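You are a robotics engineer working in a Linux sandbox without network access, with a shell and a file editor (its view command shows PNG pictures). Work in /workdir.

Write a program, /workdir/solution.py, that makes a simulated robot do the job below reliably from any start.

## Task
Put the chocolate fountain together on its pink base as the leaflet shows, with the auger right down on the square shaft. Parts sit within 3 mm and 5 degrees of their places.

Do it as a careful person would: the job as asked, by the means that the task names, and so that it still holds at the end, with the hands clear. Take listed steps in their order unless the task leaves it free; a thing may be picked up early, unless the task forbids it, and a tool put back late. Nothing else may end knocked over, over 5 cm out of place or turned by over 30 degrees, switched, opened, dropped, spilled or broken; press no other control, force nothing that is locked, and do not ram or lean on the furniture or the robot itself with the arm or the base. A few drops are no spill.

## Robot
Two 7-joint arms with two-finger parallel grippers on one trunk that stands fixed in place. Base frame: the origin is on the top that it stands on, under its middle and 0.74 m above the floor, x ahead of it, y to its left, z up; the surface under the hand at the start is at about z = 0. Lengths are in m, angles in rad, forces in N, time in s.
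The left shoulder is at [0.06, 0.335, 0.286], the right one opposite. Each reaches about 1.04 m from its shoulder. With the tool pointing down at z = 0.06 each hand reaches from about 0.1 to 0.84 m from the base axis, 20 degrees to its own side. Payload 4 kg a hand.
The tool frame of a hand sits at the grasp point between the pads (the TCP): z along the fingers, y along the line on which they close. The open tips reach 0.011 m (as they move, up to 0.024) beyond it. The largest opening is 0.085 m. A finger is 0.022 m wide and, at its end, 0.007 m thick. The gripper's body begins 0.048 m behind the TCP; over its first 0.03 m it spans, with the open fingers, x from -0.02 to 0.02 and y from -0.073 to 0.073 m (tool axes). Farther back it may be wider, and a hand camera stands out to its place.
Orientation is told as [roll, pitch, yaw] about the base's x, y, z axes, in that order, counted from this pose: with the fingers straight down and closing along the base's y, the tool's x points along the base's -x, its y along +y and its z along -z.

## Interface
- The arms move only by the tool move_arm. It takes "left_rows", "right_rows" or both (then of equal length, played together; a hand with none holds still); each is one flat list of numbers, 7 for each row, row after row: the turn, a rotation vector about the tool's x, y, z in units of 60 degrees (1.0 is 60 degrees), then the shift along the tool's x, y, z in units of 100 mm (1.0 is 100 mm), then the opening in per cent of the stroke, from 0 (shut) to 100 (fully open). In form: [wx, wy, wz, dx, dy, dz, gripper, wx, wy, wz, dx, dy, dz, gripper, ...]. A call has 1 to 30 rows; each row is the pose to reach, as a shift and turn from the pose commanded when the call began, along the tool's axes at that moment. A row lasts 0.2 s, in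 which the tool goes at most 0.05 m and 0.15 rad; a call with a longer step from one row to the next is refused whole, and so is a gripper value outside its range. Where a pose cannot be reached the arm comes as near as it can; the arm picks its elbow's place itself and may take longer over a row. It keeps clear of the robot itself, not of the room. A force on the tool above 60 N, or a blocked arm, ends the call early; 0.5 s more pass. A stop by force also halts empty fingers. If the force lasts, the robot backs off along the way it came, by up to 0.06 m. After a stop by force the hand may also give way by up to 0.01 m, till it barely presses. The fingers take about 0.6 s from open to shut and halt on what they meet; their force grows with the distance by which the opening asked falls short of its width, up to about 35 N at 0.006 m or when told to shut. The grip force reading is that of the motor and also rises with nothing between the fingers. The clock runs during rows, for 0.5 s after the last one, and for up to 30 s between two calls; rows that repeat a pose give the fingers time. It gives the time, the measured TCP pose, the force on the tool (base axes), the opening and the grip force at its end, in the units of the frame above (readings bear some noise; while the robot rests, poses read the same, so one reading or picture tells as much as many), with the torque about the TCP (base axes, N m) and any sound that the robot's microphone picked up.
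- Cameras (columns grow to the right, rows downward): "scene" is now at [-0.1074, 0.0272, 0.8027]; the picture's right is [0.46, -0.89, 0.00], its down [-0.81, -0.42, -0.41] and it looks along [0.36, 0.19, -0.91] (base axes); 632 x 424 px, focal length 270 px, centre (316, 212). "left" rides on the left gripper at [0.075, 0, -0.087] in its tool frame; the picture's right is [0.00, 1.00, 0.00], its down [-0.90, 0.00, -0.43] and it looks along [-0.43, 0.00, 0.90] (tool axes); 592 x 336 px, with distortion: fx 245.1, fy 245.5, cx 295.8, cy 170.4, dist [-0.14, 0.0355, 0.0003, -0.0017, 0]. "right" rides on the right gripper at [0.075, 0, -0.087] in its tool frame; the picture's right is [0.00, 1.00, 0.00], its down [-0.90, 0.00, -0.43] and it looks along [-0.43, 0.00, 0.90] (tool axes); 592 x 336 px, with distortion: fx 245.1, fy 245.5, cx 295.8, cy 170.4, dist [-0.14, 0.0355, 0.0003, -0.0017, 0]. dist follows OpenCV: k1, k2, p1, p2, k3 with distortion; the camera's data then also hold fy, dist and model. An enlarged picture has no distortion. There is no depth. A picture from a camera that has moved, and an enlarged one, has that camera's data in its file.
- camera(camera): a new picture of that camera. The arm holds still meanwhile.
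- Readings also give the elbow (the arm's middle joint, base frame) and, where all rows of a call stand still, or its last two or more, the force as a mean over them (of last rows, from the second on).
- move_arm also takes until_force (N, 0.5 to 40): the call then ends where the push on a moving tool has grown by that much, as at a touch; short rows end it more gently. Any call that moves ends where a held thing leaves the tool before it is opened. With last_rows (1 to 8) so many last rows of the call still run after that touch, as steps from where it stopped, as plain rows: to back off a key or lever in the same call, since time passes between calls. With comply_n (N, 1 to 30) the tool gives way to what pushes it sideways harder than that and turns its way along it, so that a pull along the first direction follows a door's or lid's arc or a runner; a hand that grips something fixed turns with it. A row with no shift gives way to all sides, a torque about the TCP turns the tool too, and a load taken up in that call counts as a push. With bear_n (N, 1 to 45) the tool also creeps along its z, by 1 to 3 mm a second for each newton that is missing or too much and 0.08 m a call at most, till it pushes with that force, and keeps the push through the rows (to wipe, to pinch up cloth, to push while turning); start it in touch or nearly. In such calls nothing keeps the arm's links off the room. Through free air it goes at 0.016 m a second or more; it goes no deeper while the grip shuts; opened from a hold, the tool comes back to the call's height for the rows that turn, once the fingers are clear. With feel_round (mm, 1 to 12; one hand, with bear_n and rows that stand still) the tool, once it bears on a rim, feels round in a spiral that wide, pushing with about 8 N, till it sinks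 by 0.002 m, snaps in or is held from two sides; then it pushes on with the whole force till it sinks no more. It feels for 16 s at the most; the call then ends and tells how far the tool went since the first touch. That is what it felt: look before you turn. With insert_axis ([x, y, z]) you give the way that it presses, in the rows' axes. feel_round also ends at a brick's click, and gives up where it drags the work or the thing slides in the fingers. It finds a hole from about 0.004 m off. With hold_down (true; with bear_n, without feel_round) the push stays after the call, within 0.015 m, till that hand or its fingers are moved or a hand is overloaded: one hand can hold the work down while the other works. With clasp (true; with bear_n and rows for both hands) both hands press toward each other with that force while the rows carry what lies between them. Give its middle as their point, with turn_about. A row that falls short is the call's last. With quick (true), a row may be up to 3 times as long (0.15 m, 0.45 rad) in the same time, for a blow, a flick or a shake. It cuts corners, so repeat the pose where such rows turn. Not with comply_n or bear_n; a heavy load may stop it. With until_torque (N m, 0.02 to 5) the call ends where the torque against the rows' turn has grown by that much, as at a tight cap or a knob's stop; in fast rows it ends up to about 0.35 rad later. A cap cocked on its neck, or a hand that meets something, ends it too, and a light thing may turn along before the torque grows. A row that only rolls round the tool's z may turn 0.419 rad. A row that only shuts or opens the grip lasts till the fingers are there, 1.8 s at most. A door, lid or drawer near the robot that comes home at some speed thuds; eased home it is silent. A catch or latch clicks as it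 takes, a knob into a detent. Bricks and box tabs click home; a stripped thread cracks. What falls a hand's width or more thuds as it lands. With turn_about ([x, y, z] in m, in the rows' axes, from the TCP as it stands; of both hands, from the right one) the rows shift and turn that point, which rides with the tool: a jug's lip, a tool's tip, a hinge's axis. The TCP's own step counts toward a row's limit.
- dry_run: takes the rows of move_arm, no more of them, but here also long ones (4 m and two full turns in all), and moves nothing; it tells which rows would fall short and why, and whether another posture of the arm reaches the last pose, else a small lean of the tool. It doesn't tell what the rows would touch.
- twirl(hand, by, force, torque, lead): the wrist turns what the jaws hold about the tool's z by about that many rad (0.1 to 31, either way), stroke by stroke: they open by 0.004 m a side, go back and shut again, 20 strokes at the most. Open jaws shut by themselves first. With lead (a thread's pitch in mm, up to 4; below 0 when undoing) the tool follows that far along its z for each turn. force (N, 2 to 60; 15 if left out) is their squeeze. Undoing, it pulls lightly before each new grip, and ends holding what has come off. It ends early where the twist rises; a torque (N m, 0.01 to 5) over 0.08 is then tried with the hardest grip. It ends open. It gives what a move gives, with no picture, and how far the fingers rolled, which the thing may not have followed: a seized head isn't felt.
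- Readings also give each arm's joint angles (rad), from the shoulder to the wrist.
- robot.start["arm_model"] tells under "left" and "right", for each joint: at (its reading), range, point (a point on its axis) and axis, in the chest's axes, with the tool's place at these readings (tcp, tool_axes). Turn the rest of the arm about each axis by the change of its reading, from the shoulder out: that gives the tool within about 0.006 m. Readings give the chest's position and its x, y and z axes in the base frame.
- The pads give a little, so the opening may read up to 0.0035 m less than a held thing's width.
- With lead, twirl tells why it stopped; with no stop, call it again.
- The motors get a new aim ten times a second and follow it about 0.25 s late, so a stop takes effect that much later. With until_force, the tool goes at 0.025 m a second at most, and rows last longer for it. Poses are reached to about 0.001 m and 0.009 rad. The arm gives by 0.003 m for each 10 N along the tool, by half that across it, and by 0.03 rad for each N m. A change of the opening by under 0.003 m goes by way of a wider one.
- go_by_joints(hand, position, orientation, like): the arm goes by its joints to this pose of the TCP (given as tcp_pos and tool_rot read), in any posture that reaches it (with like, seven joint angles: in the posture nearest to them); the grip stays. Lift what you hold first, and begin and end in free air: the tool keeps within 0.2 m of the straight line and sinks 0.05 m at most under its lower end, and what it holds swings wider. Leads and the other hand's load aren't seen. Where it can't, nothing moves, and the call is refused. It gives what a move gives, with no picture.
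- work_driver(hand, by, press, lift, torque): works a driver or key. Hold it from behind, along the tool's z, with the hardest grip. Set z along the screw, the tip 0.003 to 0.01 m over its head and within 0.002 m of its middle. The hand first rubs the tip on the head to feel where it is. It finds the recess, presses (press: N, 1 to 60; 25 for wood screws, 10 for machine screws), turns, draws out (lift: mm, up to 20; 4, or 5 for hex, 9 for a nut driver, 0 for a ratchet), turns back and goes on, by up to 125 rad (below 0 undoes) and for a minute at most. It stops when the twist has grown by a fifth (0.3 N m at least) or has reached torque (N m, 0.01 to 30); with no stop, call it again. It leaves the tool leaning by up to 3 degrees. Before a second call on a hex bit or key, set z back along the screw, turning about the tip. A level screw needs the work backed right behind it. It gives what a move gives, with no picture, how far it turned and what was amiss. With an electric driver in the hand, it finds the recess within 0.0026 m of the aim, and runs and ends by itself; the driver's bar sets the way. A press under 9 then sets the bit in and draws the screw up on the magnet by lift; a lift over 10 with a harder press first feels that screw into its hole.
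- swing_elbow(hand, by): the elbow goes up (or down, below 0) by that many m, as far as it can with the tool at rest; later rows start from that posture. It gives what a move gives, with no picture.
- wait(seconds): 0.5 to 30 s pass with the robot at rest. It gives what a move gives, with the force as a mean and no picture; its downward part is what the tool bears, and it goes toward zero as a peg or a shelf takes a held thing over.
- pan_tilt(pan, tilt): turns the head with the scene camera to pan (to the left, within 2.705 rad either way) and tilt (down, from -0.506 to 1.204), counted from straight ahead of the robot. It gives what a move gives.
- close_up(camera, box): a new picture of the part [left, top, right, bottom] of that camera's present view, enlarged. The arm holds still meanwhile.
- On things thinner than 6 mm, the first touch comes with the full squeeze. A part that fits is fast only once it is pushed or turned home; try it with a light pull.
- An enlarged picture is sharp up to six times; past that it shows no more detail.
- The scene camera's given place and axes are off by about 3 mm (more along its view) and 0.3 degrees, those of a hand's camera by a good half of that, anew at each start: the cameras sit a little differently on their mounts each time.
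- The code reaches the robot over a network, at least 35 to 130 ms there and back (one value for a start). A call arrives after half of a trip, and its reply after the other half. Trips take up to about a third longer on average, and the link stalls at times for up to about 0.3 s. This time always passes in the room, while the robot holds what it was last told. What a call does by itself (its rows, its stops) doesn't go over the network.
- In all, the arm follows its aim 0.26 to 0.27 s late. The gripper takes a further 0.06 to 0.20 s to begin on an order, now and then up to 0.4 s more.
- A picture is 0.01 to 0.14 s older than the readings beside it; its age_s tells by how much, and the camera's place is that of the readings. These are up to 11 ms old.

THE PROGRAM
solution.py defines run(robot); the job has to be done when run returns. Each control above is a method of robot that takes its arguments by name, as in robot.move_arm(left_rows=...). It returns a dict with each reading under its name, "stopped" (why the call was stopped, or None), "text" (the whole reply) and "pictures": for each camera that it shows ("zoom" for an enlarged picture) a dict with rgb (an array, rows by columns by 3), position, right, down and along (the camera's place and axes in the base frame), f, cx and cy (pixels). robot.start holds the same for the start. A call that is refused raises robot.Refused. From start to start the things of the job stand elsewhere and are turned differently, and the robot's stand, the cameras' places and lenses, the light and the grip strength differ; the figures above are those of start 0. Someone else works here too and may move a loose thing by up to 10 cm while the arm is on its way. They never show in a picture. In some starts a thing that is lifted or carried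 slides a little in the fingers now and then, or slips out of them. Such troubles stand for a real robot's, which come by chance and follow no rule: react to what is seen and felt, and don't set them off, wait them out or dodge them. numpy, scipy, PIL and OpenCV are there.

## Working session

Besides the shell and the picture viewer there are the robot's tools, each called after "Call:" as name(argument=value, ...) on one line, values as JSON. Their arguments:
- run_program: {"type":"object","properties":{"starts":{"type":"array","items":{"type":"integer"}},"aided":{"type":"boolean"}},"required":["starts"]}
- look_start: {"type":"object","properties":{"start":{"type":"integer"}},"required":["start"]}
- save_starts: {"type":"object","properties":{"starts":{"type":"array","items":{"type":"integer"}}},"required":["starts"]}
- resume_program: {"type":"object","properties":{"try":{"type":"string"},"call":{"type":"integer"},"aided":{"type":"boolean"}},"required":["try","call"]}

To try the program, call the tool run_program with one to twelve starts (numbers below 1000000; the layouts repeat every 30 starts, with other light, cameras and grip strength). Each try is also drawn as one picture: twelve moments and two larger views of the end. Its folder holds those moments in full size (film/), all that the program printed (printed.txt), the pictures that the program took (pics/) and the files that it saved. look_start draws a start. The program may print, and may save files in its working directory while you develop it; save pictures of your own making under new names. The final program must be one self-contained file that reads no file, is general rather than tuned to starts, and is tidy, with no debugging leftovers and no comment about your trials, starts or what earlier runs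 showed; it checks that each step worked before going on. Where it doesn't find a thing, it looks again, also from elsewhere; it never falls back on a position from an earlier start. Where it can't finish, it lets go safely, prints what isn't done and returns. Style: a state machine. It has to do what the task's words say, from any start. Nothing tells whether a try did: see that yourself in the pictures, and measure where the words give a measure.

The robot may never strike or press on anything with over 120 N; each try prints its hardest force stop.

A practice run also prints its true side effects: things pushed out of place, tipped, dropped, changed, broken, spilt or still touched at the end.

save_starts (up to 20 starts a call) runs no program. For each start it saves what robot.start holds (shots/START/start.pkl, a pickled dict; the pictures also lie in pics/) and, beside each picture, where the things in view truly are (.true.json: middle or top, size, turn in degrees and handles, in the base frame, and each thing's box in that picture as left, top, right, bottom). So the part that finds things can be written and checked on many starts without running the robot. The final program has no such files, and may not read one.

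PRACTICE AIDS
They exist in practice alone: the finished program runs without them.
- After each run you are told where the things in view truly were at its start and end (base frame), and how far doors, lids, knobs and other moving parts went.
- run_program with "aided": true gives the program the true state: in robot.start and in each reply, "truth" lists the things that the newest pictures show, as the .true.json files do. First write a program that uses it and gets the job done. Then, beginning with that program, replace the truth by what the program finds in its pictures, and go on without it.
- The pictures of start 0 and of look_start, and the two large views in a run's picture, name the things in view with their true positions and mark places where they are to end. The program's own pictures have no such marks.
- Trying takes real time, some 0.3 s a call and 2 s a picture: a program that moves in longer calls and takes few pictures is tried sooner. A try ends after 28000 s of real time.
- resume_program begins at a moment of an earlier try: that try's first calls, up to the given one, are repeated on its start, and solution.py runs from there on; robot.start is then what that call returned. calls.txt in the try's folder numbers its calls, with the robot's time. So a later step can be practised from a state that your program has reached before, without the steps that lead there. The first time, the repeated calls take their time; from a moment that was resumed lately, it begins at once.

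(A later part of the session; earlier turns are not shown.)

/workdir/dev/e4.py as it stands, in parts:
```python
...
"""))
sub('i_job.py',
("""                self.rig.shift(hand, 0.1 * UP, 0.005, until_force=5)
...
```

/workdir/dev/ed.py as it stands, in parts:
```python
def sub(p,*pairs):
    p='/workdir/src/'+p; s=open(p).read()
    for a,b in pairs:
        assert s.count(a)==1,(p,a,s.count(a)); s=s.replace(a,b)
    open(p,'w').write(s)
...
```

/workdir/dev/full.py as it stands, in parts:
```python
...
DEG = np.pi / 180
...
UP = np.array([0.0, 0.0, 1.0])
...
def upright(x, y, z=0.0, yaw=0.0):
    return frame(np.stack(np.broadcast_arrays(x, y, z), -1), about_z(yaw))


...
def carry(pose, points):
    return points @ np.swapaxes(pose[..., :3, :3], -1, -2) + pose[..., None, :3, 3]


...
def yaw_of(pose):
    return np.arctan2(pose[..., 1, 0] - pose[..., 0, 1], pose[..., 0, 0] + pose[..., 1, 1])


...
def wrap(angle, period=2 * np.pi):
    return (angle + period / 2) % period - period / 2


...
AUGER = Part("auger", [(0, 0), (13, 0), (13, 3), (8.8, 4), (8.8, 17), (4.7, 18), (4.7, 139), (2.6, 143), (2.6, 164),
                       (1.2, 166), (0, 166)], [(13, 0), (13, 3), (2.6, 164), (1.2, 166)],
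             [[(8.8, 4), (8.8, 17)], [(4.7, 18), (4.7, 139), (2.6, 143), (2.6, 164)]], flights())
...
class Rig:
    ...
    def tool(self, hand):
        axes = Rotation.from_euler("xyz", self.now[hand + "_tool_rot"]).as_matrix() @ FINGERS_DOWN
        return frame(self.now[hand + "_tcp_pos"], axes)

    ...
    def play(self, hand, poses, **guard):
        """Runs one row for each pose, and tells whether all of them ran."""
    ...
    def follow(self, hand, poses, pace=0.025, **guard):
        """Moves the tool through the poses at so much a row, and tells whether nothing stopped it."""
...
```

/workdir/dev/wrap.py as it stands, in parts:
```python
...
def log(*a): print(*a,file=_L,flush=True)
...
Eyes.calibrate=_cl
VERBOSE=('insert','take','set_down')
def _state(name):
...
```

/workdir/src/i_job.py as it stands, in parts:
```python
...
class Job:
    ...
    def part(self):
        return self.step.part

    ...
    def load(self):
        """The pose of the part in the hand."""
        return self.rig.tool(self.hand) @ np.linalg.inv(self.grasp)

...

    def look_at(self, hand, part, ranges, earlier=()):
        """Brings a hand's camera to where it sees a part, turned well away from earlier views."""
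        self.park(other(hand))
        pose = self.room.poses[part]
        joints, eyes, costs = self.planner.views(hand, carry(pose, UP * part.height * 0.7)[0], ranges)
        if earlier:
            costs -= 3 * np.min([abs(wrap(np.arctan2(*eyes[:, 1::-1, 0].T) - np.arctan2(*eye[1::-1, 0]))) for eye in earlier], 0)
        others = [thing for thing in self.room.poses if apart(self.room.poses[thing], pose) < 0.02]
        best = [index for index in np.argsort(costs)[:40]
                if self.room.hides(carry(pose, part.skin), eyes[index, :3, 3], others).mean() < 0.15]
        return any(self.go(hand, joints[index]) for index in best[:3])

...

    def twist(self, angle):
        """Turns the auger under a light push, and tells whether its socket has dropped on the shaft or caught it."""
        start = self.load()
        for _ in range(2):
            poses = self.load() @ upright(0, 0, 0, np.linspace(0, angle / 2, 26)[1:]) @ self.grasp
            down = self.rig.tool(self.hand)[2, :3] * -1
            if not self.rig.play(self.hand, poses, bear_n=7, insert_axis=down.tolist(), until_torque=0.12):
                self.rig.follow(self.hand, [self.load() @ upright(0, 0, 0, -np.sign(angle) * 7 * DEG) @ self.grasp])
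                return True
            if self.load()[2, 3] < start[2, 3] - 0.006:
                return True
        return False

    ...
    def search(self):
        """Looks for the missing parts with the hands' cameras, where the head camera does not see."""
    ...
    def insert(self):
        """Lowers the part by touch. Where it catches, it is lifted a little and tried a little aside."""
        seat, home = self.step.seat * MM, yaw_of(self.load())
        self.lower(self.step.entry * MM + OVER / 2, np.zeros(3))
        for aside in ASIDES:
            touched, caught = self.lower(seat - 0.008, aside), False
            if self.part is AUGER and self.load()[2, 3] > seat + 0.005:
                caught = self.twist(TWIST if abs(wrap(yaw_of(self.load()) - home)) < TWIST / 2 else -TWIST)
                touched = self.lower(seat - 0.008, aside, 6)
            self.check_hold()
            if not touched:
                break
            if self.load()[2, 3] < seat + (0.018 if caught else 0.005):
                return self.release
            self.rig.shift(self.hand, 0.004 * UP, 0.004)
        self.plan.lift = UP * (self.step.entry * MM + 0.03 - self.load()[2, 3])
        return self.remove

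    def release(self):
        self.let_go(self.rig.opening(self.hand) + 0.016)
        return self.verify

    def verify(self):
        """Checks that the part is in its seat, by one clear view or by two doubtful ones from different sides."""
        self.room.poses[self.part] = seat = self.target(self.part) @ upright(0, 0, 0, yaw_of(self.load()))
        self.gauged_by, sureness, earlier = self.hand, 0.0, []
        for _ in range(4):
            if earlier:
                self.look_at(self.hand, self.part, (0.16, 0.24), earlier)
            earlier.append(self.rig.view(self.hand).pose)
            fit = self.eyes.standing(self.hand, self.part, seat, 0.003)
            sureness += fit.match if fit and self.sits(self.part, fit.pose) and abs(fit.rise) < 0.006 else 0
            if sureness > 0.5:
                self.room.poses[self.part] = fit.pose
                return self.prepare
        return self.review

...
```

View /workdir/runs/002_start0/pics/001_zoom.png

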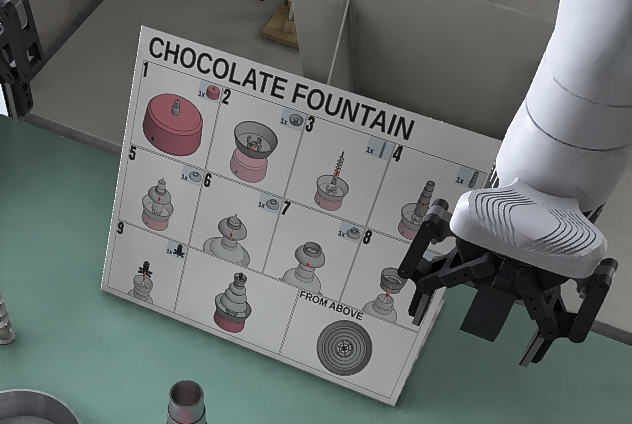

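```bash
cd /workdir; ls runs/031_start76; ls runs/031_start76/pics | tail -5; python - <<'E'
import glob,re
for f in sorted(glob.glob('/workdir/runs/02[0-9]_*/log.txt')+glob.glob('/workdir/runs/03*_*/log.txt')):
    L=open(f).read().split('\n')
    def last(name,lo=None):
        for l in L[::-1]:
            m=re.search(r'\] \w+ \w+ '+name+r' .*T\[(.*?)\] z(-?\d+) y(-?\d+) l(\d+)',l)
            if m and (lo is None or abs(int(m[2])-lo)<3): return int(m[3])
    b,a=last('base'),last('auger',69)
    ba,t=last('basin',56),last('tower',60)
    if b is not None and a is not None: print(f.split('/')[3],(a-b+45)%90-45, 'tower-basin',None if t is None else (t-ba+45)%90-45,end=' | ')
E
```

```text
calls.txt
film
film.png
log.pkl
log.txt
pics
printed.txt
solution.py
588_zoom.png
589_zoom.json
589_zoom.png
599_zoom.json
599_zoom.png
020_start0 3 tower-basin -8 | 020_start11 2 tower-basin -24 | 020_start4 3 tower-basin 33 | 021_start10 1 tower-basin 17 | 021_start12 3 tower-basin 19 | 021_start13 3 tower-basin 16 | 021_start14 3 tower-basin -8 | 021_start2 -2 tower-basin 5 | 021_start3 1 tower-basin 0 | 021_start5 2 tower-basin None | 021_start6 3 tower-basin 32 | 021_start7 4 tower-basin -11 | 021_start8 7 tower-basin -35 | 021_start9 2 tower-basin None | 024_start10 3 tower-basin None | 024_start2 3 tower-basin None | 024_start3 -2 tower-basin 11 | 024_start4 7 tower-basin None | 024_start5 2 tower-basin None | 024_start6 3 tower-basin -25 | 024_start8 3 tower-basin -23 | 026_start8 3 tower-basin -5 | 027_start0 2 tower-basin -7 | 027_start1 2 tower-basin -22 | 027_start10 -2 tower-basin -42 | 027_start11 2 tower-basin 1 | 027_start12 4 tower-basin -39 | 027_start2 3 tower-basin -21 | 027_start3 -1 tower-basin -14 | 027_start4 3 tower-basin 9 | 027_start6 3 tower-basin -42 | 027_start9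 2 tower-basin -12 | 028_start13 3 tower-basin -10 | 028_start14 4 tower-basin 4 | 028_start15 3 tower-basin 14 | 028_start16 2 tower-basin -7 | 028_start17 0 tower-basin -25 | 028_start18 -3 tower-basin 8 | 028_start19 5 tower-basin -45 | 028_start36 3 tower-basin 41 | 028_start37 0 tower-basin 43 | 028_start38 8 tower-basin 9 | 028_start39 3 tower-basin -22 | 029_start35 1 tower-basin -30 | 029_start36 -5 tower-basin 43 | 030_start60 7 tower-basin -26 | 030_start62 3 tower-basin 25 | 030_start63 3 tower-basin 13 | 030_start64 3 tower-basin 21 | 030_start65 2 tower-basin 34 | 030_start66 3 tower-basin 25 | 030_start67 3 tower-basin -44 | 030_start68 1 tower-basin -13 | 030_start69 3 tower-basin 0 | 030_start70 2 tower-basin 36 | 030_start71 4 tower-basin 33 | 031_start72 3 tower-basin -16 | 031_start76 2 tower-basin 16 | 
```

View /workdir/start0/pics/000_scene.png

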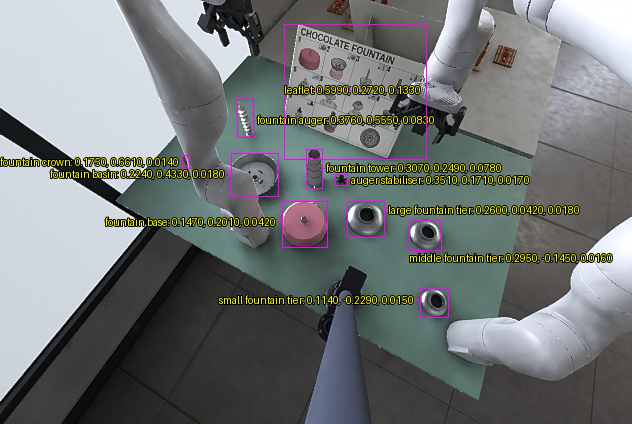

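```bash
cd /workdir; ls start0 start0/pics shots/0 shots/0/pics; python -c "
import json,glob
d=json.load(open(glob.glob('shots/0/pics/*scene.true.json')[0]))
print(json.dumps(d)[:2500])"
```

```text
shots/0:
pics
start.pkl

shots/0/pics:
000_left.json
000_left.png
000_left.true.json
000_right.json
000_right.png
000_right.true.json
000_scene.json
000_scene.png
000_scene.true.json

start0:
pics

start0/pics:
000_left.json
000_left.png
000_right.json
000_right.png
000_scene.json
000_scene.png
{"time_s": 0.0, "things": [{"name": "fountain base", "centre": [0.147, 0.201, 0.042], "size": [0.14, 0.14, 0.084], "yaw": -1.0, "tilt": 0, "foot_top_z": [0.0, 0.084], "box": [282, 201, 327, 247]}, {"name": "fountain basin", "centre": [0.224, 0.433, 0.018], "size": [0.164, 0.164, 0.036], "yaw": 81.0, "tilt": 0, "foot_top_z": [0.0, 0.036], "box": [231, 153, 278, 196]}, {"name": "fountain auger", "centre": [0.376, 0.555, 0.083], "size": [0.026, 0.026, 0.166], "yaw": -59.0, "tilt": 0, "foot_top_z": [0.0, 0.166], "box": [237, 99, 253, 137]}, {"name": "fountain tower", "centre": [0.307, 0.249, 0.078], "size": [0.049, 0.049, 0.155], "yaw": -26.0, "tilt": 0, "foot_top_z": [0.0, 0.155], "box": [306, 149, 322, 188]}, {"name": "large fountain tier", "centre": [0.26, 0.042, 0.018], "size": [0.116, 0.116, 0.035], "yaw": -97.0, "tilt": 0, "foot_top_z": [0.0, 0.035], "box": [347, 201, 384, 237]}, {"name": "middle fountain tier", "centre": [0.295, -0.145, 0.016], "size": [0.095, 0.095, 0.032], "yaw": -124.0, "tilt": 0, "foot_top_z": [0.0, 0.032], "box": [409, 220, 441, 250]}, {"name": "small fountain tier", "centre": [0.114, -0.229, 0.015], "size": [0.073, 0.073, 0.029], "yaw": -2.0, "tilt": 0, "foot_top_z": [0.0, 0.029], "box": [420, 288, 448, 317]}, {"name": "fountain crown", "centre": [0.175, 0.661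, 0.014], "size": [0.054, 0.054, 0.028], "yaw": -137.0, "tilt": 0, "foot_top_z": [0.0, 0.028], "box": [182, 155, 189, 168]}, {"name": "auger stabiliser", "centre": [0.351, 0.171, 0.017], "size": [0.043, 0.038, 0.033], "yaw": 17.0, "tilt": 0, "foot_top_z": [0.0, 0.033], "box": [335, 174, 347, 185]}, {"name": "leaflet", "centre": [0.599, 0.272, 0.133], "size": [0.42, 0.193, 0.265], "yaw": -89.0, "tilt": 0, "foot_top_z": [0.0, 0.265], "box": [284, 24, 426, 159]}]}
```

```bash
cd /workdir/dev; python - <<'E'
from ed import sub,cut
sub('i_job.py',
('''    def look_at(self, hand, part, ranges, earlier=()):''','''    def look_at(self, hand, part, ranges, earlier=(), slants=(0, 40)):'''),
('''carry(pose, UP * part.height * 0.7)[0], ranges)''','''carry(pose, UP * part.height * 0.7)[0], ranges, slants)'''),
('''self.look_at(self.hand, self.part, (0.16, 0.24), earlier)''','''self.look_at(self.hand, self.part, (0.17, 0.26), earlier, (25, 55))'''),
('''            poses = self.load() @ upright(0, 0, 0, np.linspace(0, angle / 2, 26)[1:]) @ self.grasp
            down = self.rig.tool(self.hand)[2, :3] * -1
            if not self.rig.play(self.hand, poses, bear_n=7, insert_axis=down.tolist(), until_torque=0.12):
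                self.rig.follow(self.hand, [self.load() @ upright(0, 0, 0, -np.sign(angle) * 7 * DEG) @ self.grasp])
                return True
''','''            down = -self.rig.tool(self.hand)[2, :3]
            if not self.spin(angle / 2, 25, bear_n=7, insert_axis=down.tolist(), until_torque=0.12):
                self.spin(-np.sign(angle) * 7 * DEG, 1)
                return True
'''),
('''    def twist(self, angle):''','''    def spin(self, angle, rows, **guard):
        """Turns the part about its own axis, and tells whether nothing stopped it."""
        turns = upright(0, 0, 0, np.linspace(0, angle, rows + 1)[1:])
        return self.rig.play(self.hand, self.load() @ turns @ self.grasp, **guard)

    def twist(self, angle):'''),
('''                return self.release
''','''                return self.ease if self.part is AUGER else self.release
'''),
('''    def release(self):''','''    def ease(self):
        """Turns the auger to both ends of its play on the square shaft, and leaves it halfway between them."""
        ends = []
        for way in (-1, 1):
            if self.spin(way * 36 * DEG, 28, until_torque=0.12):
                return self.insert
            ends.append(yaw_of(self.load()))
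        self.spin(wrap(ends[0] - ends[1]) / 2, 6)
        return self.release

    def release(self):'''))
E
cd ..; sed -i "s/VERBOSE=('insert','take','set_down')/VERBOSE=('insert','take','set_down','ease')/" dev/wrap.py; sh dev/mk.sh; awk 'length>120' dev/full.py | wc -l;  awk 'length>130' dev/full.py | wc -l; grep -n "insert auger" runs/031_start72/log.txt; sed -n '/insert auger/,/prepare/p' runs/031_start72/log.txt | cut -c1-220
```

```text
2052 dev/full.py
64
19
84:#111 t289 cpu109 insert auger right
#111 t289 cpu109 insert auger right
   #112 move_arm right t294 F[ 0.3  0.2 -0.6] M[ 0.01 -0.04  0.  ] o26.4 [ 244.48 -104.38   97.87] y174 l0.2 
   #113 move_arm right t295 F[ 0.4  0.1 -0.4] M[-0.01  0.01  0.02] o26.4 [ 244.28 -105.68   97.97] y174 l0.2 
   #114 move_arm right t296 F[-0.2 -0.2  0.1] M[0.02 0.01 0.01] o26.4 [ 244.48 -104.48   97.67] y174 l0.2 
   #115 move_arm right t297 F[ 0.6 -0.4 -0.5] M[ 0.04 -0.05 -0.02] o26.4 [ 244.88 -104.88   90.27] y174 l0.2 
   #116 move_arm right t300 F[-0.3 -0.2  0.7] M[ 0.   -0.01  0.01] o26.4 [ 244.   -104.86   81.37] y175 l0.2 ["stopped in row 11 (right hand): TOUCH"]
   #117 move_arm right t306 F[-0.8  0.1  0.6] M[ 0.01 -0.02 -0.09] o26.4 [ 243.65 -103.97   69.12] y-138 l0.2 ['stopped in row 25 (right hand): the torque grew by the amount asked; the commanded pose is now the measured 
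   #118 move_arm right t307 F[0.1 0.1 0.4] M[-0.02  0.    0.  ] o26.4 [ 243.9  -103.73   69.2 ] y-144 l0.2 
   #119 move_arm right t308 F[0.1 0.2 0.1] M[0.08 0.02 0.  ] o26.4 [ 243.67 -104.28   69.32] y-144 l0.2 
   #120 move_arm right t308 F[-0.1  1.6  0.5] M[ 0.29  0.11 -0.02] o26.4 [ 244.03 -104.59   69.15] y-144 l0.5 
   #121 move_arm right t310 F[-0.6  2.2  0.7] M[ 0.18  0.1  -0.01] o26.4 [ 244.06 -104.74   69.13] y-144 l0.3 ["stopped in row 3 (right hand): TOUCH"]
#121 t310 cpu109 release auger right
#123 t313 cpu109 verify auger right
   [44] standing right auger m0.73 c1.00 r0.71 dz-0.6 [ 243.97 -105.65   69.39] y-173 l0.0 T[243, -106, 152] z69 y-91 l0
#124 t313 cpu111 prepare auger right
```

```bash
cd /workdir; awk 'length>120 {print FILENAME":"FNR": "$0}' src/*.py | sed 's#src/##; s/  */ /g' | cut -c1-75; python -m pyflakes dev/full.py 2>&1 | head; python - <<'E'
import ast,re,collections
s=open('/workdir/dev/full.py').read(); t=ast.parse(s)
names=collections.Counter(re.findall(r'[A-Za-z_]\w*',s))
for n in ast.walk(t):
    if isinstance(n,(ast.FunctionDef,ast.ClassDef)) and names[n.name]<2: print('unused',n.name)
    if isinstance(n,ast.Name) and isinstance(n.ctx,ast.Store) and names[n.id]<2: print('unused var',n.id)
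    if isinstance(n,ast.Attribute) and isinstance(n.ctx,ast.Store) and names[n.attr]<2: print('unused attr',n.attr)
for n in ast.walk(t):
    if isinstance(n,ast.FunctionDef):
        st={x.id for x in ast.walk(n) if isinstance(x,ast.Name) and isinstance(x.ctx,ast.Store)}|{a.arg for a in n.args.args}
        ld={x.id for x in ast.walk(n) if isinstance(x,ast.Name) and isinstance(x.ctx,ast.Load)}
        if st-ld-{'_','self'}: print(n.name,st-ld)
E
grep -n "rib_match\|\.force(" dev/full.py | cut -c1-140
```

```text
b_parts.py:150: section = [(rim, 0)] + dome + [(collar, shoulder), (collar,
b_parts.py:178: return Ribs(1, [edge, edge - thick * UP, flight(0, np.array
b_parts.py:195: [(66.2, 50), (60, 56.4), (8.8, 56.4), (7.4, 69.4)], [[(70, 
b_parts.py:196: BASIN = Part("basin", [(9.3, 0), (68, 0), (82.7, 35.8), (79
b_parts.py:197: [(82.7, 35.8), (79.7, 35.8), (68, 0), (66, 2.6), (12.4, 11.
b_parts.py:202: TOWER = Part("tower", [(15, 0)] + [(r, z) for r, low, high 
b_parts.py:208: CROWN = Part("crown", [(18.5, 0), (21.8, 0), (21.8, 9.5), (
b_parts.py:209: (14.4, 9.5), (18.5, 9.5)], [(27.6, 28), (25, 28), (22.3, 11
c_vision.py:141: scores = self.edges.agreement(self.picture.project(carry(p
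c_vision.py:147: across, along = (np.arange(-(span // size), span // size +
c_vision.py:177: """For each laid-out point at the first pose: the offset o
c_vision.py:189: return Fit(self.picture, pose, sure[self.used].mean(), sel
c_vision.py:195: found = self.search(self.search(pose, reach, 6 if slim els
c_vision.py:204: fit.pose = shifted(fit.pose, -fit.rise * sight * (sight @ 
c_vision.py:209: """Draws a part's model onto the edges of some pictures. s
c_vision.py:222: offsets, moves, widths = map(np.concatenate, zip(*(fitter.
c_vision.py:226: step = np.linalg.solve(slopes.T * weights @ slopes + stiff
c_vision.py:230: return replace(fits[0], match=np.average([fit.match for fi
c_vision.py:236: return refine(fitters, pose, (shift, shift, shift, swing, 
d_arm.py:117: centres = [carry(tools, hand[:, :3]), elbow + share[::-1] * (
d_arm.py:125: FACES = np.array([(1, 0, 0, 0.21), (-1, 0, 0, 0.21), (0, -0.8
d_arm.py:126: POLE = (((0, 0, 0), (0, 0, 0.17), 0.065), ((0, 0, 0.14), (-0.
d_arm.py:147: np.linalg.norm(part.middle(pose) - known.middle(place)) < 0.8
d_arm.py:171: start, end = (local(self.leaflet, v) @ self.FACES[:, :3].T - 
e_rig.py:36: table = [turn_of(steps[:, :3, :3]) / (60 * DEG), steps[:, :3, 
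f_plan.py:83: gap = np.minimum(gap, np.min([self.room.distance(skin, load),
f_plan.py:93: nodes = nodes[(np.arange(len(nodes)) < 2) | ((arm.freedom(nod
f_plan.py:154: """Random paths of an upright part: lifted, carried in a bow
f_plan.py:179: down = shifted(flights[:, -1:], np.outer(step.seat * MM - fl
f_plan.py:182: postures, fine = arm.track(joints, np.concatenate([tools, ba
f_plan.py:200: """Draws a way of standing the part on the table for each gr
f_plan.py:205: + 4 * dread(reach - 0.2, 0.15) + 3 * abs(np.linalg.norm(plac
f_plan.py:210: axes = about_z(self.random.uniform(-np.pi, np.pi, count)) @ 
f_plan.py:214: far, close = self.clearance(hand, np.concatenate([joints[:, 
f_plan.py:215: return joints, np.where(fine & tracked, costs[drawn] + leans
f_plan.py:219: """Draws a way of lifting the part out from where it lies fo
f_plan.py:238: grasp, costs = grasps(step, yaws - wrap(yaws, part.period) i
f_plan.py:242: tilts, bites, flips = lean_of(errand.start) + draw(-1.3, 1.3
f_plan.py:249: things, table = ((gaps - balls[:, 3]).min(1) for gaps in (se
f_plan.py:265: costs += np.where(fine, 4 * dread(far.min(1) - 0.002, 0.03) 
f_plan.py:282: flights, costs = self.deliveries(hand, errand, np.tile(self.
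g_find.py:39: contrast = picture.table_at(carry(poses, points + width * out
g_find.py:59: points, ways, ribbed = part.edges(polar(distance * np.sin(sla
g_find.py:65: kept = np.concatenate([some[np.linspace(0, len(some) - 1, min
g_find.py:66: inner = polar(0.004, np.arange(12) * 2.4, np.linspace(0.1, 0.
g_find.py:80: aspects = 6 * np.rint(np.arccos(unit(sights)[:, 2]) / 0.08) +
g_find.py:131: leans = np.where(RANDOM.random(count) < 0.3, RANDOM.choice(R
g_find.py:133: around = polar(reach * RANDOM.random(count) ** 0.7, RANDOM.u
g_find.py:159: poses, scores = peaks(part, poses, np.mean([spot(picture, pa
h_eyes.py:51: cv2.circle(known, picture.project(centre).astype(int).tolist(
h_eyes.py:84: places = grid(np.maximum(low, (self.room.far - 0.8, self.room
h_eyes.py:89: return [self.free_places((near, low), (far, high), 0.003) for
h_eyes.py:100: guesses += [(score, part, pose) for pose, score in zip(*peak
h_eyes.py:113: leads += [Lead(score, part, part.middle(pose)) for pose, sco
h_eyes.py:121: poses = scatter(part, peaks(part, poses, spot(picture, part,
h_eyes.py:138: return [part for part in doubted if self.fitter("scene", par
i_job.py:75: costs -= 3 * np.min([abs(wrap(np.arctan2(*eyes[:, 1::-1, 0].T)
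i_job.py:82: """Brings a camera to where it sees most of some places round 
i_job.py:107: ring = lead.centre + polar(lead.reach + 0.6 * part.size, np.a
i_job.py:245: leads = self.eyes.scan(hand, [self.eyes.free_places(centre[:2
i_job.py:272: """What may be done next, in order of choice. What lies on th
i_job.py:274: strays = [step for step in STEPS[self.done:] if step.part.mid
i_job.py:436: if any(self.go(self.hand, joints, (self.part,), self.grasp) f
i_job.py:471: standing = [part for part in PARTS[self.done + 1:] if part no
python3.13: No module named pyflakes
unused run
unused __post_init__
463:    rib_match: float = 0.0
559:            fit.pose, fit.rib_match = ribbed.pose, ribbed.rib_match
```

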